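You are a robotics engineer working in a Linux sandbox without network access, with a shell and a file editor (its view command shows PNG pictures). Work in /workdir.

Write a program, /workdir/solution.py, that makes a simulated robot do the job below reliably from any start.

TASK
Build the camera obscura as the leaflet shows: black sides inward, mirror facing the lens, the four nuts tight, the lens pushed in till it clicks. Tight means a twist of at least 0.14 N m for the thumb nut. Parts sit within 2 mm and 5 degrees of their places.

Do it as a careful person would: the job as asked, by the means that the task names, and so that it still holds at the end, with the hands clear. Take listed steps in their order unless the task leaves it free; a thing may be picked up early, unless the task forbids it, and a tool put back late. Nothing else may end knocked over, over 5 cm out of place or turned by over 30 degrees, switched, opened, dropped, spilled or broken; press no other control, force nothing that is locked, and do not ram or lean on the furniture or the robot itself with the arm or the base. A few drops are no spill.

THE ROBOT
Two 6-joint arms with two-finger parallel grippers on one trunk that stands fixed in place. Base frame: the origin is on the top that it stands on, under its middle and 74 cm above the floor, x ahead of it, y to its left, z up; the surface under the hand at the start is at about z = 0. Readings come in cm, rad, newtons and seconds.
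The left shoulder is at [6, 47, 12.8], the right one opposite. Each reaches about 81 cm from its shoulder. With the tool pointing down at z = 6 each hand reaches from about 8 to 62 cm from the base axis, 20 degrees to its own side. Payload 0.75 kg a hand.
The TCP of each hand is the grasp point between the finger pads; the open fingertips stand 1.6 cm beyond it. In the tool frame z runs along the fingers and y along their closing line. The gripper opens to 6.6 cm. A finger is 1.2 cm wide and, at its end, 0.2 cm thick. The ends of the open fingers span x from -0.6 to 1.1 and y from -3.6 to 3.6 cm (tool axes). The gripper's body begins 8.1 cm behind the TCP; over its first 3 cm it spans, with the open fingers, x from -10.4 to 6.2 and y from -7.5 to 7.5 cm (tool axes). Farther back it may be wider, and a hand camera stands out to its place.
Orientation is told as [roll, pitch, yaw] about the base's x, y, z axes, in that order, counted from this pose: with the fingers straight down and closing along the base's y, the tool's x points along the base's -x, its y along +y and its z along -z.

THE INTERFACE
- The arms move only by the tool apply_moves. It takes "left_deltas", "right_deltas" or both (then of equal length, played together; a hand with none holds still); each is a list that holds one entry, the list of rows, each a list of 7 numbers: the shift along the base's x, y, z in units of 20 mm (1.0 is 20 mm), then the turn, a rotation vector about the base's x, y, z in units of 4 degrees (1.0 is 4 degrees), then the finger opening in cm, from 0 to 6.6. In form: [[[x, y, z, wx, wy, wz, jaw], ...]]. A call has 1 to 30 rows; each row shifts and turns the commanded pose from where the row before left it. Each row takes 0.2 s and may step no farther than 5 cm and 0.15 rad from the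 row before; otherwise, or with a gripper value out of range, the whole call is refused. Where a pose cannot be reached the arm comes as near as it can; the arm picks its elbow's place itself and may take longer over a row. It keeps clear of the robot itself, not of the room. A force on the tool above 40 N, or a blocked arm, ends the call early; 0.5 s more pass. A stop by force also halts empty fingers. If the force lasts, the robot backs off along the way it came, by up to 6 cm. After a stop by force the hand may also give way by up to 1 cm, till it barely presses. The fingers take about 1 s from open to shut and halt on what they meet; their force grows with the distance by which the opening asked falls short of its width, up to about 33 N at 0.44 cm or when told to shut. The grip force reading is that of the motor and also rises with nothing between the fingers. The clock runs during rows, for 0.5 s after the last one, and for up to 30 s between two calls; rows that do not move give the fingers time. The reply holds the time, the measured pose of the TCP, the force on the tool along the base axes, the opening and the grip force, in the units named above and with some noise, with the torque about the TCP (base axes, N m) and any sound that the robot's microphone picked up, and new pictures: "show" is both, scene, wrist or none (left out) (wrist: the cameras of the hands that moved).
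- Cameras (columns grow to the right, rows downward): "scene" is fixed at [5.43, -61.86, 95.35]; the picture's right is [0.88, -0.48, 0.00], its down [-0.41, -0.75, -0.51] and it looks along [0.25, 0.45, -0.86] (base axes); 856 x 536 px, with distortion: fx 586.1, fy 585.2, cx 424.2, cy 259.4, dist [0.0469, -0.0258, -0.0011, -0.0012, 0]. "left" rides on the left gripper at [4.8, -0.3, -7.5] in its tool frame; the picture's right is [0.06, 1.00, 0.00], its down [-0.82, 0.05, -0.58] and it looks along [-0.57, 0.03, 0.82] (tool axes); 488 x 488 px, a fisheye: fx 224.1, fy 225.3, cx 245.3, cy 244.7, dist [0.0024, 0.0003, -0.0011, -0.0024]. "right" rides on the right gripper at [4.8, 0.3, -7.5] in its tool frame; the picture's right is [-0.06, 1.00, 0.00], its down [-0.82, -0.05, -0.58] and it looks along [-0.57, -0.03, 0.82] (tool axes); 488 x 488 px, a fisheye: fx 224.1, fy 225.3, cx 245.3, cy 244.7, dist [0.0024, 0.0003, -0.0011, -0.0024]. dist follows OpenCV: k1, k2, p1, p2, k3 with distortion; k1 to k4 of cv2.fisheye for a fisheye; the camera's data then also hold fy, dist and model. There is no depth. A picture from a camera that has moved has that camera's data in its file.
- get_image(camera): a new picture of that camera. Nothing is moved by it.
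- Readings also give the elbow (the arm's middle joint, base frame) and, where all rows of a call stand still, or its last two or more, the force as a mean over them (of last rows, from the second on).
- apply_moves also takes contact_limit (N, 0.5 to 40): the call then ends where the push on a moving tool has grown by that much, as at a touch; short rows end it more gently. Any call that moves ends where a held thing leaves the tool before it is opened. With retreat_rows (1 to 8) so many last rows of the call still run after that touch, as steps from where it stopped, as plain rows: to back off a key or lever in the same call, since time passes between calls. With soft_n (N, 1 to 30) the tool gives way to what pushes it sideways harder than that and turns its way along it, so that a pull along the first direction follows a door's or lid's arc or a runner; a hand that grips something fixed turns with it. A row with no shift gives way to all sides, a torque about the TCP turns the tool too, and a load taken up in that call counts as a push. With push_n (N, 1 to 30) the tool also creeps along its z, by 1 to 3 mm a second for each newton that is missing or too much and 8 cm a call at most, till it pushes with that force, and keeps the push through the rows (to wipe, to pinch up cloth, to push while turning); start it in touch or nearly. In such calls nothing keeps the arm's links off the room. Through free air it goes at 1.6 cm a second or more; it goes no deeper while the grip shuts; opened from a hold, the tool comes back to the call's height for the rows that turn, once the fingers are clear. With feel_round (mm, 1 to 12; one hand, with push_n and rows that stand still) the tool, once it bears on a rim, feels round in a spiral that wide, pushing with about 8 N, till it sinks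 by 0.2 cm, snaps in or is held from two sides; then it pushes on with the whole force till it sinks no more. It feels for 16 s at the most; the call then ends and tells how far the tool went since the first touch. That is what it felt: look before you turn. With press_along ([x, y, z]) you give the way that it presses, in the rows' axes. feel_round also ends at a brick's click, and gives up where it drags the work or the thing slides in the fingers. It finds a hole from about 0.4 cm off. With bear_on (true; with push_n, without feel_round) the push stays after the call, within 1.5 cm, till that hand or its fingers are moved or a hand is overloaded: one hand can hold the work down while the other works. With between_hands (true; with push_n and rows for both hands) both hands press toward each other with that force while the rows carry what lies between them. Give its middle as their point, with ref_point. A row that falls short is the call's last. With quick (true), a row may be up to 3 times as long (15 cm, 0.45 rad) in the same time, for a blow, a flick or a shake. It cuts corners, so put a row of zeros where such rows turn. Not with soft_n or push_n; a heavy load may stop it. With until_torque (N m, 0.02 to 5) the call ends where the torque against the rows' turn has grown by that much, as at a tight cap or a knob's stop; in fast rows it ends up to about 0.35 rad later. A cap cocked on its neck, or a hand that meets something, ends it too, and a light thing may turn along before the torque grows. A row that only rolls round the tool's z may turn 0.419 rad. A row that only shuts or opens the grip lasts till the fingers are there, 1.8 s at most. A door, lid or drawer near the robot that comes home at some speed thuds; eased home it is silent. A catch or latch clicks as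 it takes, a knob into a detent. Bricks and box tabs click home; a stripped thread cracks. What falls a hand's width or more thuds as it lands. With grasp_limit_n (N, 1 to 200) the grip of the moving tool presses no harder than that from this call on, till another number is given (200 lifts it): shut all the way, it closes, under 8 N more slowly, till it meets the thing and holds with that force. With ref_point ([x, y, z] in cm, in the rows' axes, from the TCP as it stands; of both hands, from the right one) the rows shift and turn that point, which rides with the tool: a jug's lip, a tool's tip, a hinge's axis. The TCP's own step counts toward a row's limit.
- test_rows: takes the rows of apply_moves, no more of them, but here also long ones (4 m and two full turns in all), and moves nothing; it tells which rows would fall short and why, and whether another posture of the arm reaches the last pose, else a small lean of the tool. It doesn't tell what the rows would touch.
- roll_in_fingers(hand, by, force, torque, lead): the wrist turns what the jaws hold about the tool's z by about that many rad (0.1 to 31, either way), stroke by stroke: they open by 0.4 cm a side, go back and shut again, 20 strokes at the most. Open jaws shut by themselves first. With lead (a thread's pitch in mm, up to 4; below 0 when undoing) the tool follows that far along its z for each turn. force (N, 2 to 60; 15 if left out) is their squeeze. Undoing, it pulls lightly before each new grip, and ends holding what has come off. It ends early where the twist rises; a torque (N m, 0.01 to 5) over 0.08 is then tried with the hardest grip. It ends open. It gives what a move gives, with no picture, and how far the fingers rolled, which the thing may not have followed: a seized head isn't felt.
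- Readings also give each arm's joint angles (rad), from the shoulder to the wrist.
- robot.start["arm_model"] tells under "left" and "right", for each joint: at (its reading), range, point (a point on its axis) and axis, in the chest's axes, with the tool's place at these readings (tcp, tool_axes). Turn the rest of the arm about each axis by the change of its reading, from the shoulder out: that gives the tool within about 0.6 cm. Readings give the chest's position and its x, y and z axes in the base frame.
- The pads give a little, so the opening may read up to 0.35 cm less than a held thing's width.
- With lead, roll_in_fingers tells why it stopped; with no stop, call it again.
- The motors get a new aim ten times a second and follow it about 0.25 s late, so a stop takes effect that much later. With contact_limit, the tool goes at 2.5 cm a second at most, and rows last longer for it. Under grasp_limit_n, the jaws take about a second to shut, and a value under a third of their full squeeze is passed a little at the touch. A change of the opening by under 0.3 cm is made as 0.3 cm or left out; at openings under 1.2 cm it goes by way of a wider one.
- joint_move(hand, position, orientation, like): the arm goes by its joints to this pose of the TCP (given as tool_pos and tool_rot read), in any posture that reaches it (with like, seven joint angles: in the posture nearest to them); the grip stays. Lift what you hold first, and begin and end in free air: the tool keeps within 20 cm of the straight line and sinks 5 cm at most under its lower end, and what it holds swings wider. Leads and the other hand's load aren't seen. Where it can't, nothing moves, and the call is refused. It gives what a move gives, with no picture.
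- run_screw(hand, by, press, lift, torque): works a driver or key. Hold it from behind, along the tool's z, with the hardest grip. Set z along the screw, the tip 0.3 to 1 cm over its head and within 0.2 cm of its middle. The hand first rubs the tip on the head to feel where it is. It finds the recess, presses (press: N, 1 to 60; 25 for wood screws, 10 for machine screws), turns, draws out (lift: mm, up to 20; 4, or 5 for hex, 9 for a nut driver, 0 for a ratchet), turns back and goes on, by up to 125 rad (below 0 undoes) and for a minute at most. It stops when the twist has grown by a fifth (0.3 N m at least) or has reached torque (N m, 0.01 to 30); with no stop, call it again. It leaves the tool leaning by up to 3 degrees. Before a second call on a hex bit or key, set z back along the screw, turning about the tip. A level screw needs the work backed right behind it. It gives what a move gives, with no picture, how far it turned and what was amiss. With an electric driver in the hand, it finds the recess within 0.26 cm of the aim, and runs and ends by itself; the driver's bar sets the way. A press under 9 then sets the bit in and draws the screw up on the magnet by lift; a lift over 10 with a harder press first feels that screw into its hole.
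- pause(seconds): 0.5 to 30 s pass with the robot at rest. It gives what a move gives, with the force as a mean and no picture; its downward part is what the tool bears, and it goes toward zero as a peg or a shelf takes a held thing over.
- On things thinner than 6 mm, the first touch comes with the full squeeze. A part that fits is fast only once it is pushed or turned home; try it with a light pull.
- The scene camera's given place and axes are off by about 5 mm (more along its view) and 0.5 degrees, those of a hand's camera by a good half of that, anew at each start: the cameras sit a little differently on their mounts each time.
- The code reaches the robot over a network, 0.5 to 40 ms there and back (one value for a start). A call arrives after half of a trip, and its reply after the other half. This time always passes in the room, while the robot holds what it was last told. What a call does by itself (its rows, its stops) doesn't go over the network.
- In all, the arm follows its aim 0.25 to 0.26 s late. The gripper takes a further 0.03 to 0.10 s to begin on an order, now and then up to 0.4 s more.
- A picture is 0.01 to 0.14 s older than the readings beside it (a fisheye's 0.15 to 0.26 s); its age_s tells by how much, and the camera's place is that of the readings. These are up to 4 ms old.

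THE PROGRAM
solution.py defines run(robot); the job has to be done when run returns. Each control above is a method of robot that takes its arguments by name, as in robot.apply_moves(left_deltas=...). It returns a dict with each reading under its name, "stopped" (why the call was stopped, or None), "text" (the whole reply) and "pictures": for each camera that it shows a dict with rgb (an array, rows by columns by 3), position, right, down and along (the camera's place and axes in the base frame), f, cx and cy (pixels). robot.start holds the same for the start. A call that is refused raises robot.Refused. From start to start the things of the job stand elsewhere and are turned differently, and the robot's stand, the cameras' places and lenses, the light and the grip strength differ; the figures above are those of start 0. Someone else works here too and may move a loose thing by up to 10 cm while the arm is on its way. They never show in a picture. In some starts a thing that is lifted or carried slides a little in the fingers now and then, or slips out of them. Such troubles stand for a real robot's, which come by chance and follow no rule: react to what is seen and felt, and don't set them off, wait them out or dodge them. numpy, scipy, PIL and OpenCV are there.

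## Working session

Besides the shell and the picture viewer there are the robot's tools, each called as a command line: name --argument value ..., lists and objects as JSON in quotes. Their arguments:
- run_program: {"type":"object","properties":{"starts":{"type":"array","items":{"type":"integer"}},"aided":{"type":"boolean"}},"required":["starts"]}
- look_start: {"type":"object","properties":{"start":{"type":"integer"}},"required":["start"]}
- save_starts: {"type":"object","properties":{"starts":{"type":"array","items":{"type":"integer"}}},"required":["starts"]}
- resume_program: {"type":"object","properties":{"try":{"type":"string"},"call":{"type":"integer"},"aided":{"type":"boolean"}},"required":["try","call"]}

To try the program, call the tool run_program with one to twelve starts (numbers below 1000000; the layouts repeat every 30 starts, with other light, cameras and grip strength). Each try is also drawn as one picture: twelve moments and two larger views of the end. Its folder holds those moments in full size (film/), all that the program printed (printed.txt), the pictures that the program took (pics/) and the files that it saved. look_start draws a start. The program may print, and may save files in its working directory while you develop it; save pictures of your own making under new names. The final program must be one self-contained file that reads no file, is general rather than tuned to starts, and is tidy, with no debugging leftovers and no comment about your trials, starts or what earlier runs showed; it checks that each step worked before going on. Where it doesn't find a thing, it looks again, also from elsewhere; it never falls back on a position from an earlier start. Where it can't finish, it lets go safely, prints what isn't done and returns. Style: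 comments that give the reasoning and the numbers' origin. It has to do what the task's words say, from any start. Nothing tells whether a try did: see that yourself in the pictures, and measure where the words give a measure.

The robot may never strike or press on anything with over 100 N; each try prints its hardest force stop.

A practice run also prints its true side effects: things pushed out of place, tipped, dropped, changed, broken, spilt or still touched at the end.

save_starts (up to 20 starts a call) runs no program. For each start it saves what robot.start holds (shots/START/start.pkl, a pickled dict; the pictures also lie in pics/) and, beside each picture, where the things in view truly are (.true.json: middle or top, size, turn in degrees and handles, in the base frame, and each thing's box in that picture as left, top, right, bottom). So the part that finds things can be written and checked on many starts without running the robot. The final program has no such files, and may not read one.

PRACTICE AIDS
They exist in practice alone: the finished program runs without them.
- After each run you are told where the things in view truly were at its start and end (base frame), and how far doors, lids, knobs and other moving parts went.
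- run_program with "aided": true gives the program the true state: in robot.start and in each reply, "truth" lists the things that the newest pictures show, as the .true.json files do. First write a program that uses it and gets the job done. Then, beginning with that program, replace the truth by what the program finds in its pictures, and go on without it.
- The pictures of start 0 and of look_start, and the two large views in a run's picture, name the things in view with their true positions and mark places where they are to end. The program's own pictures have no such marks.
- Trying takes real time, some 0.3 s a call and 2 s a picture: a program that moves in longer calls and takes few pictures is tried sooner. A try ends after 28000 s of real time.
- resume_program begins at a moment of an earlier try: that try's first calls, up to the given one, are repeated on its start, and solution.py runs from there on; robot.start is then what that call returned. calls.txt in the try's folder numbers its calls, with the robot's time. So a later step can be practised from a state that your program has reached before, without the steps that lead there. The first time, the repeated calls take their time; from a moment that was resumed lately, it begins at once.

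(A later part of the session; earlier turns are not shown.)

```bash
cd /workdir; cat src/c_shapes.py
```

```text
from b_arm import *

# ---------------------------------------------------------------- shapes

TABLE, WOOD, BRASS, BLACK, PALE, HOLE, ANY = range(7)
# Each stuff's usual colour as a share of the table's; ANY (the mirror, glass) may show anything.
TINT = np.array([[1, 1, 1], [.62, .42, .36], [.75, .6, .25], [.2, .21, .25], [.95, 1, 1.15], [.15, .1, .08], [0, 0, 0]])
# A solid is drawn out along one axis; its outline is given in the two that follow (y, z for x).
ALONG = {"x": np.eye(3)[:, [1, 2, 0]], "y": np.eye(3)[:, [2, 0, 1]], "z": np.eye(3)}


def following(points):
    return np.roll(points, -1, 0)


class Prism:
    """A convex outline drawn out from low to high; face is (direction, stuff) for one odd face."""

    def __init__(self, outline, low, high, stuff, axis="z", face=None, top=None):
        axes, count = ALONG[axis], len(outline)
        below = np.c_[outline, np.full(count, low)] @ axes.T
        above = np.c_[top or outline, np.full(count, high)] @ axes.T
        sides = unit(np.cross(following(below) - below, above - below))
        sides *= np.sign(sides[0] @ (below[0] - below.mean(0)))
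        self.normals = np.vstack([sides, -axes[:, 2], axes[:, 2]])
        self.levels = np.r_[(sides * below).sum(1), -low, high]
        self.stuff = np.full(count + 2, stuff)
        if face:
            self.stuff[np.argmax(self.normals @ face[0])] = face[1]
        self.lines = np.stack([np.vstack([below, above, below]), np.vstack([following(below), following(above), above])], 1)

    def hit(self, eye, rays):
        slope = self.normals @ rays.T
        reach = (self.levels - self.normals @ eye)[:, None] / np.where(np.abs(slope) < 1e-9, 1e-9, slope)
        enter = np.where(slope < 0, reach, -np.inf)
        face, near = enter.argmax(0), enter.max(0)
        met = (near > 0) & (near < np.where(slope < 0, np.inf, reach).min(0))
        return np.where(met, near, np.inf), self.normals[face], self.stuff[face]

    def distance(self, points):
        return (self.normals @ points.T - self.levels[:, None]).max(0)

    def outline(self, eye):
        return self.lines


class Rod:
    """A cylinder."""

    def __init__(self, middle, radius, low, high, stuff, axis="z"):
        self.axes, self.middle, self.stuff = ALONG[axis], np.array([*middle, 0.]), stuff
        self.radius, self.low, self.high = radius, low, high
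        angles = np.arange(24) * np.pi / 12
        rings = [self.point(angles, level) for level in (low, high)]
        self.lines = np.stack([np.vstack(rings), np.vstack([following(ring) for ring in rings])], 1)

    def point(self, angles, level):
        local = np.c_[self.radius * np.cos(angles), self.radius * np.sin(angles), np.full(len(angles), level)]
        return (local + self.middle) @ self.axes.T

    def hit(self, eye, rays):
        eye, rays = eye @ self.axes - self.middle, rays @ self.axes
        a, b = np.square(rays[:, :2]).sum(1) + 1e-12, rays[:, :2] @ eye[:2]
        square = b * b - a * (eye[:2] @ eye[:2] - self.radius ** 2)
        root = np.sqrt(np.maximum(square, 0))
        ends = np.array([[self.low - eye[2]], [self.high - eye[2]]]) / np.where(np.abs(rays[:, 2]) < 1e-9, 1e-9, rays[:, 2])
        side, near = (-b - root) / a, np.maximum((-b - root) / a, ends.min(0))
        met = (square > 0) & (near > 0) & (near < np.minimum((root - b) / a, ends.max(0)))
        normals = np.where((side >= near)[:, None], (eye + near[:, None] * rays) * [1, 1, 0] / self.radius,
                           -np.sign(rays) * [0, 0, 1])
        return np.where(met, near, np.inf), normals @ self.axes.T, np.full(len(rays), self.stuff)

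    def distance(self, points):
        points = points @ self.axes - self.middle
        return np.maximum(norm(points[:, :2]) - self.radius, np.maximum(self.low - points[:, 2], points[:, 2] - self.high))

    def outline(self, eye):
        x, y, _ = eye @ self.axes - self.middle
        if np.hypot(x, y) < 1.2 * self.radius:
            return self.lines
        grazing = np.arctan2(y, x) + np.array([1, -1]) * np.arccos(self.radius / np.hypot(x, y))
        return np.vstack([self.lines, np.stack([self.point(grazing, self.low), self.point(grazing, self.high)], 1)])


def spread(lines, lengths, step):
    """Points along these lines, one for each step of the given lengths, and the lines' directions there."""
    ends = np.cumsum(lengths)
    places = np.arange(step / 2, ends[-1], step)
    which = np.searchsorted(ends, places)
    way = lines[which, 1] - lines[which, 0]
    return lines[which, 1] - way * ((ends[which] - places) / lengths[which])[:, None], unit(way)


class Shape:
    def __init__(self, *solids):
        self.solids = solids
        lines = np.vstack([solid.lines for solid in solids])
        self.low, self.high = lines.min((0, 1)), lines.max((0, 1))
        self.middle = (self.low + self.high) / 2
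        self.radius = norm(lines - self.middle).max()
        self.skin = spread(lines, norm(lines[:, 1] - lines[:, 0]), max(.4, self.radius / 20))[0]

    def distance(self, points):
        """At most the points' distance from the shape; below zero inside it."""
        return np.min([solid.distance(points) for solid in self.solids], 0)


class Thing:
    pivot = EYE

    def __init__(self, shape, T, name=""):
        self.shape, self.T, self.name = shape, T, name

    @property
    def middle(self):
        return at(self.T, self.shape.middle)


def corners(x, y):
    x, y = [(-a, a) if np.isscalar(a) else a for a in (x, y)]
    return [(x[0], y[0]), (x[1], y[0]), (x[1], y[1]), (x[0], y[1])]


def box(x, y, z, stuff, **more):
    """x and y are spans, or half widths about zero."""
    return Prism(corners(x, y), *z, stuff, **more)


def fence(x, inner, outer, z, stuff):
    """Four walls round a square whose middle is at this x."""
    return [box((x - outer, x + outer), y, z, stuff) for y in ((-outer, -inner), (inner, outer))] + \
           [box((x + a, x + b), inner, z, stuff) for a, b in ((-outer, -inner), (inner, outer))]


def panel(half):
    return box(half, .2, (0, PANEL_HEIGHT), WOOD, face=((0, 1, 0), BLACK))


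# The kit's parts, measured in close pictures. Each has z = 0 at its underside. The base's -x is the lens end.
RODS = [(7.2, 4.3), (7.2, -4.3), (-7.2, -4.3), (-7.2, 4.3)]
FLOOR, POCKET, ROD_TOP, PANEL_HEIGHT, BORE, WINDOW, KNOB = 1.6, 1.2, 11., 7.6, 3.8, 2., -3.65
BASE = Shape(box(9.5, 6.4, (0, 1.15), WOOD), box(9.22, 6.1, (1.15, FLOOR), WOOD), box(6, 4, (FLOOR, FLOOR + .01), BLACK),
             *fence(WINDOW, 2.78, 3.06, (FLOOR, 2), BRASS), *[Rod(place, .21, FLOOR, ROD_TOP, BRASS) for place in RODS])
MIRROR = Shape(Prism([(0, -2.7), (0, 2.7), (6.2, 2.7), (.9, -2.7)], -2.7, 2.7, BLACK, "y", ((-1, 0, 1), ANY)))
POST = Shape(*[box(x, y, (0, 8), WOOD) for x, y in (  # grooved on its +x and +y faces
    ((-1.1, .6), (-1.1, .6)), ((.6, 1.1), (-1.1, -.25)), ((-1.1, -.25), (.6, 1.1)), ((.6, 1.1), (.25, 1.1)), ((.25, .6), (.6, 1.1)))],
    Rod((0, 0), .3, -.005, 8.005, HOLE))
SIDE, END = Shape(panel(6.55)), Shape(panel(3.65))
BOARD = Shape(panel(3.65), Rod((BORE, 0), 1.8, -1.2, -.2, BRASS, "y"), Rod((BORE, 0), 1.53, -1.205, .205, ANY, "y"))
PLATE = Shape(*[box(x, y, (0, .8), WOOD) for x, y in (
    ((-8.3, -.6), 5.4), ((4.6, 8.3), 5.4), ((-.6, 4.6), (2.6, 5.4)), ((-.6, 4.6), (-5.4, -2.6)))],
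    *fence(WINDOW, 2.98, 3.23, (.8, 1.32), BRASS), Rod((KNOB, 0), .76, 1.4, 2.75, BRASS),
    *[Rod(place, .3, .75, .805, HOLE) for place in RODS])
NUT = Shape(Rod((0, 0), 1, 0, 1.2, BRASS), Rod((0, 0), .23, 1.1, 1.205, HOLE))
SCREEN = Shape(*fence(0, 2.5, 2.9, (0, 1.4), WOOD), box(2.5, 2.5, (0, .8), PALE))
HOOD = Shape(box((-3.6, -3.33), 3.6, (0, 5.5), BLACK), box((3.33, 3.6), 3.33, (0, 2.15), BLACK),
             *[Prism([(0, -3.33), (0, 3.6), (2, 3.6), (5.5, -1.3), (5.5, -3.33)], *y, BLACK, "y") for y in ((-3.6, -3.33), (3.33, 3.6))])
STAND = Shape(box(3, 3, (0, .75), WOOD), *[box(3, y, (.75, 1.8), WOOD) for y in ((.26, 1.16), (-1.16, -.26))])
# The lens alone has its origin on its axis, where the spigot begins.
LENS = Shape(Rod((0, 0), 1.85, -2.8, 0, BRASS, "x"), Rod((0, 0), 1.95, -3.5, -2.8, BRASS, "x"),
             Rod((0, 0), 1.45, 0, 1.18, BRASS, "x"), Rod((0, 0), 1.59, -3.505, -3.4, BLACK, "x"))
CRADLE = Shape(box((-3.8, .3), 2.8, (0, .6), WOOD), *[box((-3.8, .3), y, (.6, 1.62), WOOD) for y in ((2.04, 2.8), (-2.8, -2.04))])
# The leaflet is an A3 sheet on a wedge, with 1 cm to spare. It is told by its three rows of four brown drawings.
LEAFLET = Shape(Prism([(0, -1), (0, 15), (28, 15), (28, 13.5)], -22.2, 22.2, ANY, "y"))
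DRAWN_AT = (3.1, 10.7, 18.6)
DRAWINGS = Shape(*[box((.52 * z - .3, .52 * z + .3), (y - 2, y + 2), (z - 1, z + 1), WOOD) for z in DRAWN_AT for y in (-15.3, -5, 5, 15.6)])

# The robot, as far as it hides things or could touch them.
TIP = 1.7  # how far the fingers end beyond the TCP
RAIL = box((-4, 3), 8, (-11, -7.9), ANY)  # what the hand's own camera sees of the palm
PALM = Shape(box((-10.4, 6.2), 7.5, (-12, -8.1), ANY), box((3.6, 6), 1.6, (-8.1, -7), ANY), box((-8, 5), 5, (-24, -12), ANY))
LINKS = Shape(box((-3.5, 4), 5.5, (-4, UPPER_ARM + 4), ANY)), Shape(box(4, 4.5, (-4, FOREARM + 3), ANY))
ARM_FOOT = Shape(Rod((0, 0), 11.3, 0, 2, ANY), Rod((0, 0), 7.5, 2, 16, ANY), box((-17, 0), 5, (0, 8), ANY))
MAST = Shape(Rod((0, 0), 4.9, 0, 4.5, ANY), Rod((0, 0), 4.2, 4.5, 6.5, ANY), Rod((0, 0), 3.1, 6.5, 12.5, ANY))
POLE = Shape(Prism(corners((-2, 1.5), 1.7), 10, 60, ANY, top=corners((-19, -15.5), 1.7)))  # leans back from the mast


def fingers(gap):
    """The two tapered blades, and the thicker roots behind them."""
    blades, roots = [], []
    for side in (1, -1):
        def section(x, y):
            return corners(x, side * (gap / 2 + np.array(y)))
        blades.append(Prism(section((-2.36, 1.94), (.585, 2.73)), -4.3, TIP, BLACK, top=section((-.23, .76), (0, .18))))
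        roots.append(Prism(section((-2.5, 3.45), (.2, 2.9)), -8.2, -4.3, ANY, top=section((-2.5, 3.3), (.2, 2.8))))
    return blades, roots


@functools.cache
def finger_shape(gap):
    return Shape(*sum(fingers(gap), []))


def hand_parts(tool, gap):
    return [Thing(finger_shape(round(gap, 1)), tool, "fingers"), Thing(PALM, tool, "palm")]


def arm_parts(arm, q):
    return [Thing(shape, shift(*arm.shoulder) @ T, "arm") for shape, T in zip(LINKS, links(q))]


def clearance(movers, obstacles, far=4.):
    """About the least distance between two sets of things, as far as it is under far."""
    for mover, obstacle in itertools.product(movers, obstacles):
        if norm(mover.middle - obstacle.middle) < mover.shape.radius + obstacle.shape.radius + far:
            for a, b in ((mover, obstacle), (obstacle, mover)):
                points = at(inv(a.T) @ b.T, b.shape.skin)
                near = points[((points > a.shape.low - far) & (points < a.shape.high + far)).all(1)]
                if len(near):
                    far = min(far, a.shape.distance(near).min())
    return far


def lowest(thing):
    return at(thing.T, thing.shape.skin)[:, 2].min()
```

```bash
cd /workdir; cat src/d_vision.py
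```

```text
from c_shapes import *

# ---------------------------------------------------------------- pictures


def cast(things, eye, rays):
    """What each ray meets first: its distance, the normal and stuff there, and which thing (-1: the table)."""
    depth, normals = np.full(len(rays), np.inf), np.tile([0, 0, 1.], (len(rays), 1))
    stuff, which = np.full(len(rays), TABLE), np.full(len(rays), -1)
    for number, thing in enumerate(things):
        way = thing.middle - eye
        slack = way @ way - thing.shape.radius ** 2
        some = np.nonzero(rays @ way > np.sqrt(slack))[0] if slack > 0 else np.arange(len(rays))
        if len(some):
            axes = thing.T[:3, :3]
            local_eye, local_rays = (eye - thing.T[:3, 3]) @ axes, rays[some] @ axes
            for solid in thing.shape.solids:
                distance, normal, kind = solid.hit(local_eye, local_rays)
                nearer = distance < depth[some]
                met = some[nearer]
                depth[met], normals[met], stuff[met], which[met] = distance[nearer], normal[nearer] @ axes.T, kind[nearer], number
    return depth, normals, stuff, which


class View:
    """A hand camera's picture, placed by the arm's readings."""
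    RIM = 240  # the fisheye's circle, in pixels

    def __init__(self, arm, picture, robot=()):
        self.arm, self.q, self.gap, self.slack, self.robot = arm, arm.q, arm.gap, np.zeros(6), robot
        self.focal, self.centre = np.array([picture["f"], picture["fy"]]), np.array([picture["cx"], picture["cy"]])
        self.bend, self.rgb = np.r_[picture["dist"][::-1], 1], picture["rgb"]
        # The table is the brightest large thing in sight; all colours are taken relative to it.
        some = self.rgb[:260:4, ::4].reshape(-1, 3).astype(np.float32)
        self.white = np.median(some[some.sum(1) >= np.percentile(some.sum(1), 70)], 0)
        self.fingers = Shape(*sum(fingers(self.gap), []), RAIL)
        self.place()

    def place(self):
        self.tool = self.arm.pose(self.q)
        self.T = self.tool @ self.arm.mount @ twist(self.slack)
        self.eye, self.hand = self.T[:3, 3], Thing(self.fingers, self.T @ inv(self.arm.mount))

    def pixels(self, points):
        """Of points in the camera's own axes."""
        radius = np.hypot(points[..., 0], points[..., 1]) + 1e-9
        angle = np.arctan2(radius, points[..., 2])
        return points[..., :2] * (angle * np.polyval(self.bend, np.minimum(angle ** 2, 2)) / radius)[..., None] * self.focal + self.centre

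    def project(self, points):
        return self.pixels(at(inv(self.T), points))

    def rays(self, pixels):
        plain = (pixels - self.centre) / self.focal
        angle = radius = norm(plain) + 1e-9
        for _ in range(2):
            angle = radius / np.polyval(self.bend, np.minimum(angle ** 2, 2))
        return np.c_[plain * (np.sin(angle) / radius)[:, None], np.cos(angle)] @ self.T[:3, :3].T

    def shows(self, pixels):
        return norm(pixels - 243.5) < self.RIM

    def edges(self, thing, others, step=3.):
        """Points on the thing's visible edges, with the change of colour expected across each."""
        to_camera = inv(self.T) @ thing.T
        middle = at(to_camera, thing.shape.middle)
        if np.arccos(middle[2] / norm(middle)) - thing.shape.radius / norm(middle) > 1.1:
            return None
        eye = at(inv(thing.T), self.eye)
        lines = np.vstack([solid.outline(eye) for solid in thing.shape.solids])
        ends = self.pixels(at(to_camera, lines))
        points, ways = spread(lines, norm(ends[:, 1] - ends[:, 0]), step)
        pixels = self.pixels(at(to_camera, points))
        points, ways, pixels = [a[self.shows(pixels)] for a in (points, ways, pixels)]
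        if len(points) < 8:
            return None
        across = unit(self.pixels(at(to_camera, points + .01 * ways)) - pixels)[:, ::-1] * [-1, 1]
        # Rays half a pixel to either side of each point tell what lies there, a third whether it is hidden.
        sight = at(thing.T, points) - self.eye
        rays = np.vstack([self.rays(pixels - across / 2), self.rays(pixels + across / 2), unit(sight)])
        scene = [thing, *[other for other in others if other is not thing], self.hand]
        depth, normals, stuff, which = [a.reshape(3, len(points), *a.shape[1:]) for a in cast(scene, self.eye, rays)]
        met = np.minimum(depth, 1e3)[..., None] * rays.reshape(3, -1, 3)
        crease = ((normals[0] * normals[1]).sum(1) < .8) | (np.abs(((met[0] - met[1]) * normals[0]).sum(1)) > .1)
        seen = (depth[2] > norm(sight) - .05) & (which[:2] == 0).any(0) & (crease | (stuff[0] != stuff[1]))
        seen &= ~((which[:2] > 0) & (depth[:2] < norm(sight) - 1)).any(0)
        colour = TINT[stuff] * (.75 + .25 * normals[..., 2:])
        change = (colour[1] - colour[0]) * (stuff[:2] != ANY).all(0)[:, None]
        return Edges(self, thing, points[seen], across[seen], change[seen]) if seen.sum() >= 8 else None


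class Edges:
    """Points on a thing's edges in one view, and where the picture really has them."""

    def __init__(self, view, thing, points, across, change):
        self.view, self.thing, self.points, self.across, self.change = view, thing, points, across, change
        self.strong = norm(change) > .2

    def in_camera(self):
        return at(inv(self.view.T) @ self.thing.T, self.points)

    def match(self, reach):
        """Looks across each edge, so many pixels far, for the expected change of colour."""
        pixels, steps = self.view.pixels(self.in_camera()), np.arange(-reach - 1.5, reach + 1.51, .5)
        line = pixels[:, None] + steps[:, None] * self.across[:, None]
        strip = (line[:, None] + np.array([-1, 0, 1])[:, None, None] * (self.across[:, ::-1] * [1, -1])[:, None, None])
        colours = cv2.remap(self.view.rgb, strip.reshape(len(line), -1, 2).astype(np.float32), None, cv2.INTER_LINEAR)
        colours = colours.reshape(len(line), 3, -1, 3).mean(1) / self.view.white
        slope, steps = colours[:, 3:] - colours[:, :-3], (steps[3:] + steps[:-3]) / 2
        answer = np.where(self.strong[:, None], (slope * unit(self.change)[:, None]).sum(2), norm(slope))
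        inner, half = answer[:, 1:-1], np.maximum(.35 * norm(self.change), .08)
        peaks = (inner >= answer[:, :-2]) & (inner > answer[:, 2:]) & (inner > .03)
        belief = np.where(peaks, inner / (np.abs(inner) + half[:, None]), 0)
        best, rows = (belief * np.exp(-.72 * (steps[1:-1] / reach) ** 2)).argmax(1), np.arange(len(line))
        a, b, c = [answer[rows, best + k] for k in range(3)]
        self.goal = (pixels * self.across).sum(1) + steps[best + 1] + .25 * (a - c) / np.minimum(a - 2 * b + c, -1e-6)
        self.belief = belief[rows, best]
        self.weight = self.belief * np.where(self.strong, 1, .4)

    def misses(self):
        return self.goal - (self.view.pixels(self.in_camera()) * self.across).sum(1)

    def equations(self, scale):
        """Normal equations for a shift and turn of the camera; points far off count little."""
        points = self.in_camera()
        level = (self.view.pixels(points + 1e-4 * np.r_[np.zeros((1, 3)), np.eye(3)][:, None]) * self.across).sum(2)
        slope, miss = (level[1:] - level[0]).T / 1e-4, self.goal - level[0]
        J = -np.c_[slope, np.cross(points, slope)]
        weighted = J.T * (self.weight / (1 + (miss / scale) ** 2))
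        return weighted @ J, weighted @ miss

    def agreement(self):
        """For each point, from 0 to 1: how clearly the picture has an edge just there."""
        return np.minimum(self.belief / .45, 1) * np.exp(-.5 * (self.misses() / .8) ** 2)


def carried(T):
    """Takes a shift and turn in frame T's axes to the axes that T is given in."""
    axes = T[:3, :3]
    return np.block([[axes, np.cross(T[:3, 3], axes.T).T], [np.zeros((3, 3)), axes]])


# How far one picture's camera may lie from where the calibrated arm puts it (cm, rad).
CAMERA_SLACK = np.repeat([.06, .15 * DEG], 3)


def adjust(views, loose, others, reaches, calibrate=False):
    """Moves things till their edges lie on the pictures' edges, searching ever less far.

    loose maps each thing to how far it may shift and turn along the axes of its pivot. With calibrate,
    the arms' errors are found too. Gives the edges as last matched.
    """
    arms = list(dict.fromkeys(view.arm for view in views)) if calibrate else []
    sizes = {**loose, **{arm: ERROR_SIZE for arm in arms}, **{view: CAMERA_SLACK for view in views if calibrate}}
    ends = np.cumsum([len(size) for size in sizes.values()])
    index = {key: np.arange(end - len(sizes[key]), end) for key, end in zip(sizes, ends)}
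    stiffness, guess = 1 / np.square(np.concatenate(list(sizes.values()))), {thing: thing.T for thing in loose}
    x = np.concatenate([np.zeros(6 * len(loose)), *[arm.error for arm in arms], *[view.slack for view in views if calibrate]])
    for number, reach in enumerate(reaches):
        if number % 2 == 0:
            found = [view.edges(thing, [*loose, *others]) for view in views for thing in loose]
            found = [edges for edges in found if edges]
            levers = {view: np.array([untwist(inv(view.tool @ view.arm.mount) @ view.arm.pose(view.q, view.arm.error + nudge)
                                              @ view.arm.mount) for nudge in 1e-5 * np.eye(len(ERROR_SIZE))]).T / 1e-5
                      for view in views if calibrate}
        for edges in found:
            edges.match(reach)
        for scale in np.maximum(reach * np.array([.6, .3, .15]), .5):
            H, g = np.diag(stiffness), -stiffness * x
            for edges in found:
                view, (A, b) = edges.view, edges.equations(scale)
                M, where = -carried(inv(view.T) @ edges.thing.T @ edges.thing.pivot), index[edges.thing]
                if calibrate:
                    M, where = np.c_[M, levers[view], np.eye(6)], np.r_[where, index[view.arm], index[view]]
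                H[np.ix_(where, where)] += M.T @ A @ M
                g[where] += M.T @ b
            x = x + np.linalg.solve(H, g)
            for thing in loose:
                thing.T = guess[thing] @ thing.pivot @ twist(x[index[thing]]) @ inv(thing.pivot)
            for view in views if calibrate else []:
                view.arm.error, view.slack = x[index[view.arm]], x[index[view]]
                view.place()
    return found


def agreement(found):
    """The share of the clear edges that the pictures confirm."""
    marks = np.concatenate([[0], *[edges.agreement()[edges.strong] for edges in found]])
    return marks.sum() / (len(marks) + 4)


def centre_camera(arm, views):
    """The camera sits a few millimetres off its given place; the fingers in its pictures tell by how much."""
    corrections = []
    for view in views:
        blades = fingers(view.gap)[0]
        for blade in blades:
            blade.lines = blade.lines[[4, 5, 8, 10]]  # the tip's and the two long edges that are sharp
        model, view.hand = Thing(Shape(*blades), view.tool), Thing(Shape(RAIL), view.tool)
        fit = agreement(adjust([view], {model: np.repeat([.3, .003], 3)}, [], (14, 10, 6, 4, 2, 1.5)))
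        corrections.append((fit, untwist(inv(model.T) @ view.tool)))
    best = sorted(corrections, key=lambda pair: -pair[0])[:5]
    arm.mount = twist(np.median([six for _, six in best], 0)) @ arm.mount
    for view in views:
        view.place()
```

```bash
cd /workdir; cat src/f_rig.py; cat src/g_survey.py
```

```text
from e_find import *

# ---------------------------------------------------------------- moving


class Trouble(Exception):
    """A step did not work."""


FINE = np.array([.6, 1.5, .8, 1.5, 1.5, 2]) * 1e-3  # a joint this near its goal is left alone (about 0.4 mm each)
HOME = np.array([0, -.35, 1.75, 0, 1.74, 0])  # the hand 28 cm ahead of its shoulder, pointing down from 28 cm
STRAIGHT = np.arctan2(ELBOW_OUT, UPPER_ARM)  # the elbow's reading when the arm is stretched


def strain(q):
    """How awkward a posture is: 0 when easy, infinite when too near a joint's end or full stretch."""
    if q is None or (q < LOW + .07).any() or (q > HIGH - .07).any() or q[2] < STRAIGHT + 20 * DEG or q[4] < .3:
        return np.inf
    return (max(0, STRAIGHT + 50 * DEG - q[2]) / (15 * DEG)) ** 2 + (max(0, abs(q[3]) - .9) / .5) ** 2


def raised(q, height):
    """The posture with the wrist that much higher, drawn in as far as reach demands."""
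    T = links(q)[2]
    wrist = T[:3, 3] - HAND * T[:3, 2]
    top = wrist[2] + height
    radius = min(norm(wrist[:2]), np.sqrt(max(max(norm(wrist), 57) ** 2 - top ** 2, 100)))
    higher = joint_angles(shift(*(unit(wrist[:2]) * radius - wrist[:2]), height) @ T)
    if higher is None:
        return q
    higher[5] = q[5] + wrap(higher[5] - q[5])
    return np.clip(higher, LOW + .07, HIGH - .07)


def detour(start, goal, free):
    """Grows random trees of free moves from both ends, upward and toward the drawn-in posture, till they meet."""
    trees, dice = ([[start]], [[goal]]), np.random.default_rng(0)
    for side in (0, 1) * 150:
        chain = trees[side][dice.integers(len(trees[side]))]
        via = raised(chain[-1], dice.uniform(0, 8))
        via = via + dice.uniform(0, 1) ** 2 * (HOME - via) * [.3, 1, 1, 1, 1, 0] + dice.normal(0, [.1, .04, .06, .06, .06, .3])
        if (via > LOW + .07).all() and (via < HIGH - .07).all() and strain(via) < np.inf and free([chain[-1], via]):
            trees[side].append(chain + [via])
            other = min(trees[1 - side], key=lambda other: norm((other[-1] - via) * [3, 3, 2, 1, 1, .5]))
            if free([via, other[-1]]):
                way = (chain + [via] + other[::-1])[::1 - 2 * side]
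                for k in range(len(way) - 2, 0, -1):
                    if free([way[k - 1], way[k + 1]]):
                        del way[k]
                return way
    return None


class Rig:
    """The robot with its two arms, and the things that it has to keep clear of."""

    def __init__(self, robot):
        self.robot, self.reply, self.things = robot, robot.start, []
        self.floor = ROD_TOP  # till all things are found, the hands stay above the tallest
        self.left, self.right = self.arms = [Arm(name, robot.start) for name in ("left", "right")]
        self.fixed = [Thing(MAST, EYE, "mast"), Thing(POLE, EYE, "mast"), *[Thing(ARM_FOOT, shift(*arm.shoulder[:2]), "foot") for arm in self.arms]]

    def other(self, arm):
        return self.right if arm is self.left else self.left

    def call(self, control, **arguments):
        self.reply = getattr(self.robot, control)(**arguments)
        for arm in self.arms:
            arm.note(self.reply)
        return self.reply

    def send(self, aims, still=0, show="none", **options):
        """Takes each arm's motors through its list of aims. False if the call was stopped."""
        count = max(map(len, aims.values())) + still
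        rows = {arm: (arm.rows(path) + [[0] * 6 + [arm.jaw]] * count)[:count] for arm, path in aims.items()}
        for first in range(0, count, 30):
            deltas = {arm.name + "_deltas": [some[first:first + 30]] for arm, some in rows.items()}
            reply = self.call("apply_moves", show=show if first + 30 >= count else "none", **deltas, **options)
            if reply["stopped"] or "out of reach" in reply["text"]:
                print("   stop:", reply["stopped"], [line for line in reply["text"].split("\n") if not line.startswith(("left", "right", "chest", "clock", "stops"))])
                for arm in aims:
                    arm.aim = arm.q
                return False
        for arm, path in aims.items():
            arm.aim = path[-1] if len(path) else arm.aim
        return True

    def follow(self, paths, free=True, **options):
        """Moves along joint paths, each aim leading its joint by what friction holds back.

        The aim drifts a little with every row. In free air it is therefore reckoned anew from where the joints stop.
        """
        before, aims, ways = {arm: arm.q for arm in paths}, {}, {}
        for arm, path in paths.items():
            ways[arm] = np.clip(np.diff([arm.q, *path], axis=0) * len(path) / FINE / 1.5, -1, 1)
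            ways[arm] *= np.abs(ways[arm]) > .66
            aims[arm] = path + ways[arm] * STICK
        done = self.send(aims, **options)
        for arm in paths if done and free else ():
            sliding = (np.abs(arm.q - before[arm]) > 2 * FINE) & (np.abs(ways[arm][-1]) == 1)
            arm.aim = arm.q + np.where(sliding, ways[arm][-1] * STICK, np.clip(arm.aim - arm.q, -.8 * STICK, .8 * STICK))
        return done

    def line(self, arm, T, step=1.5):
        """Joint angles along the straight way to a pose."""
        start = arm.pose()
        way = offset(start, T)
        count = int(max(norm(way[:3]) / step, norm(way[3:]) / .1)) + 1
        path = [arm.angles(moved(start, way * (k + 1) / count)) for k in range(count)]
        if any(q is None or (q < LOW).any() or (q > HIGH).any() or abs(q[5] - arm.q[5]) > 2 for q in path):
            raise Trouble("a straight move is out of reach")

    def glide(self, arm, T, step=1.5, **options):
        return self.follow({arm: self.line(arm, T, step)}, **options)

    def settle(self, arm, T, within=.1, point=(0, 0, 0), rounds=8):
        """Corrects in free air till that point of the tool is so near its place; in height twice as much is let pass."""
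        for _ in range(rounds):
            miss = (at(arm.pose(), point) - at(T, point)) * [1, 1, .5]
            if norm(miss) < within and norm(offset(arm.pose(), T)[3:]) < .3 * DEG + within / 20:
                return True
            self.glide(arm, T)
        return False

    def grip(self, arm, opening, still=1, **options):
        arm.jaw = opening
        return self.send({arm: []}, still, **options)

    def body(self, arm, q, gap=None):
        """The hand and what it holds."""
        tool = arm.pose(q)
        held = [Thing(arm.load.shape, tool @ arm.hold, arm.load.name)] if arm.load else []
        return hand_parts(tool, arm.gap if gap is None else gap) + held

    def robot_parts(self, arm):
        """What this arm's hand and camera have to reckon with of the robot."""
        other = self.other(arm)
        return self.fixed + arm_parts(other, other.q) + self.body(other, other.q)

    def room(self, arm, q, far=4.):
        """How far the hand, its load and the forearm are from everything in this posture."""
        body, (upper, fore) = self.body(arm, q), arm_parts(arm, q)
        obstacles = self.things + self.robot_parts(arm)
        far = clearance(body, obstacles + [upper], min(far, min(map(lowest, body)) - self.floor))
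        return clearance([fore], obstacles, far)

    def sweep(self, arm, postures, pace=1.):
        """Joint angles, row by row, straight through these postures: 3.5 cm or 0.12 rad a row at most."""
        path = []
        for a, b in zip(postures, postures[1:]):
            poses = [links(q)[2] for q in np.linspace(a, b, 7)]
            ways = np.array([offset(*pair) for pair in zip(poses, poses[1:])]) * 6 / pace
            path += list(np.linspace(a, b, int(max(norm(ways[:, :3]).max() / 3.5, norm(ways[:, 3:]).max() / .12)) + 2)[1:])

    def route(self, arm, goal):
        """A way to this posture that keeps 2.5 cm from things, or as far as its nearer end allows."""
        start = arm.q
        ends = [(links(q)[2][:3, 3], self.room(arm, q, 2.5)) for q in (start, goal)]

        def clear(q):
            need = min(2.5, *[room - .15 + .15 * norm(links(q)[2][:3, 3] - place) for place, room in ends])
            return self.room(arm, q, need) >= need

        def free(way):
            path = self.sweep(arm, way)
            return all(clear(q) for q in path[::2]) and all(clear(q) for q in path[1::2])

        ways = [[start, goal], *[[start, raised(start, h), raised(goal, h), goal] for h in (4, 8, 13, 19)]]
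        way = next(filter(free, ways), None) or detour(start, goal, free)
        if way is None:
            raise Trouble("no clear way for the " + arm.name + " arm")
        return self.sweep(arm, way, .8 if arm.load else 1)

    def travel(self, arm, goal, **options):
        if not self.follow({arm: self.route(arm, goal)}, **options):
            raise Trouble("the " + arm.name + " arm was stopped on its way")

    def park(self, arm):
        if np.abs(arm.q - HOME)[:5].max() > .2:
            self.travel(arm, np.r_[HOME[:5], arm.q[5]])

    def view(self, arm):
        """The view in the last reply."""
        return View(arm, self.reply["pictures"][arm.name], self.robot_parts(arm) + arm_parts(arm, arm.q)[:1])

    def snap(self, arm):
        self.send({arm: []}, 1, "wrist")
        return self.view(arm)

    def vantage(self, arm, point, distance, yaw):
        """An easy, clear posture with that point in the open part of the picture, the hand turned about so."""
        outward, choices = unit(np.r_[point[:2] - arm.shoulder[:2], 0]), []
        for lean, extra in itertools.product((0, 12, 24, 36, 48), (0, .3, -.3)):
            axes = turn(np.cross(outward, [0, 0, 1]) * lean * DEG) @ (about(2, yaw + extra) @ DOWN)[:3, :3]
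            eye = point - distance * axes @ unit(np.array([-.08, 0, 1]))
            q = arm.angles(frame(eye - axes @ arm.mount[:3, 3], axes))
            choices.append((strain(q) + (lean / 25) ** 2 + abs(extra), q))
        for cost, q in sorted(choices, key=lambda choice: choice[0]):
            if cost < np.inf and self.room(arm, q) >= 3:
                return q
        return None

    def look_at(self, arm, point, distance, roll=0.):
        """A list with a view of that point, or an empty one if the arm cannot get there."""
        q = self.vantage(arm, point, distance, np.arctan2(*(point - arm.shoulder)[1::-1]) - roll)
        try:
            return [] if q is None else [self.look_from(arm, q)]
        except Trouble:
            return []

    def look_from(self, arm, q):
        # A picture is up to 0.26 s old, so the hand rests for two rows first.
        self.travel(arm, q, still=2, show="wrist")
        return self.view(arm)
from f_rig import *

# ---------------------------------------------------------------- the survey

# Where the left hand looks from at first (the right one mirrors it): x, y, z, then yaw and two leans in degrees.
# All lie above the parts and short of the leaflet. The turns vary widely so that each joint's error shows.
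SWEEP = [(4, 22, 24, -20, 0, 0), (17, 11, 24, -110, 0, 10), (26, -1, 24, -60, -20, 0), (35, 5, 24, 20, -10, 18),
         (33, 14, 21, -120, 10, -15), (41, 25, 24, -80, 0, -15), (28, 26, 27, -20, -10, 10), (16, 24, 24, 30, 5, -10),
         (24, 35, 24, -15, -5, 0), (36, 41, 23, -60, -10, -10), (31, 54, 25, 30, 10, 5)]
FAR = [(55, 27), (52, 52)]  # looked at once the leaflet's place is known


class Surveyor(Rig):
    def sweep_views(self, extra):
        """One hand sweeps outward while the other sweeps inward."""
        def posture(arm, x, y, z, yaw, pitch, roll):
            return arm.angles(flat(x, arm.side * y, arm.side * (yaw + extra) * DEG, z) @ DOWN @ about(1, pitch * DEG) @ about(0, arm.side * roll * DEG))

        self.park(self.right)
        views = []
        for places in zip(SWEEP, SWEEP[::-1]):
            self.follow({arm: self.sweep(arm, [arm.q, posture(arm, *place)]) for arm, place in zip(self.arms, places)}, still=2, show="wrist")
            views += [self.view(arm) for arm in self.arms]
        return views

    def find_base(self):
        """Finds the base and the leaflet, and with the base a first calibration of the arms. Gives all views taken."""
        def sight(views):
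            return {view: seen for view in views for seen in [sight_base(view)] if seen is not None}

        for extra in (0, 35):
            views = self.sweep_views(extra)
            for arm in self.arms:
                centre_camera(arm, [view for view in views if view.arm is arm])
            sightings = sight(views)
            if sightings:
                break
        else:
            raise Trouble("the base is nowhere to be seen")
        self.base = calibrate(views, sightings)
        self.things = [self.base, self.find_leaflet(views)]
        for arm in (self.right, self.left):
            self.park(self.other(arm))
            for roll in np.array([130, 60, -60, -130, 0]) * DEG * np.sign(arm.q[5]):
                if sum(view.arm is arm for view in sightings) < 6:
                    more = self.look_at(arm, at(self.base.T, (0, 0, 2)), 28, roll)
                    views += more
                    sightings.update(sight(more))
            for x, y in FAR:
                views += self.look_at(arm, np.array([x, arm.side * y, 0]), 30)
        self.base = calibrate(views, sightings)
        self.things = [self.base, self.find_leaflet(views)]
        return views

    def find_leaflet(self, views):
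        return Thing(LEAFLET, Search(views, [self.base]).guesses(PRINT, (53, 0), (18, 40), 1)[0][1], "leaflet")

    def parts(self, name=None):
        return [thing for thing in self.things if isinstance(thing, Part) and name in (None, thing.name)]

    def missing(self, names):
        return [KINDS[name] for name in names for _ in range(KINDS[name].count - len(self.parts(name)))]

    def survey(self):
        """Finds all parts. What the views leave unexplained is looked at again, from nearer and from other sides."""
        views = self.views = self.find_base()
        lacking, looks = None, 0
        while lacking != []:
            search = Search(views, self.things)
            found = [part for family in FAMILIES for part in search.find(self.missing(family), TABLE_MIDDLE, TABLE_HALF)]
            self.things = search.known
            loose, lacking = {part: part.kind.play for part in self.parts()}, self.missing(KINDS)
            edges = adjust(views, loose, [thing for thing in self.things if thing not in loose], (4, 3, 2, 1.5), calibrate=True)
            print("survey", looks, len(views), "agree %.2f" % agreement(edges), "missing", [kind.name[:6] for kind in lacking])
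            if lacking and not found:  # otherwise the better calibration may be enough
                if looks == 3:
                    raise Trouble("not found: " + ", ".join(kind.name for kind in lacking))
                looks += 1
                for point in search.riddles(min(len(lacking), 3) + looks, self.fixed):
                    arm = self.left if point[1] > 0 else self.right
                    self.park(self.other(arm))
                    for roll in (-90, 10):
                        views += self.look_at(arm, point, 24, (roll + 40 * looks) * DEG)
        self.floor = 0
```

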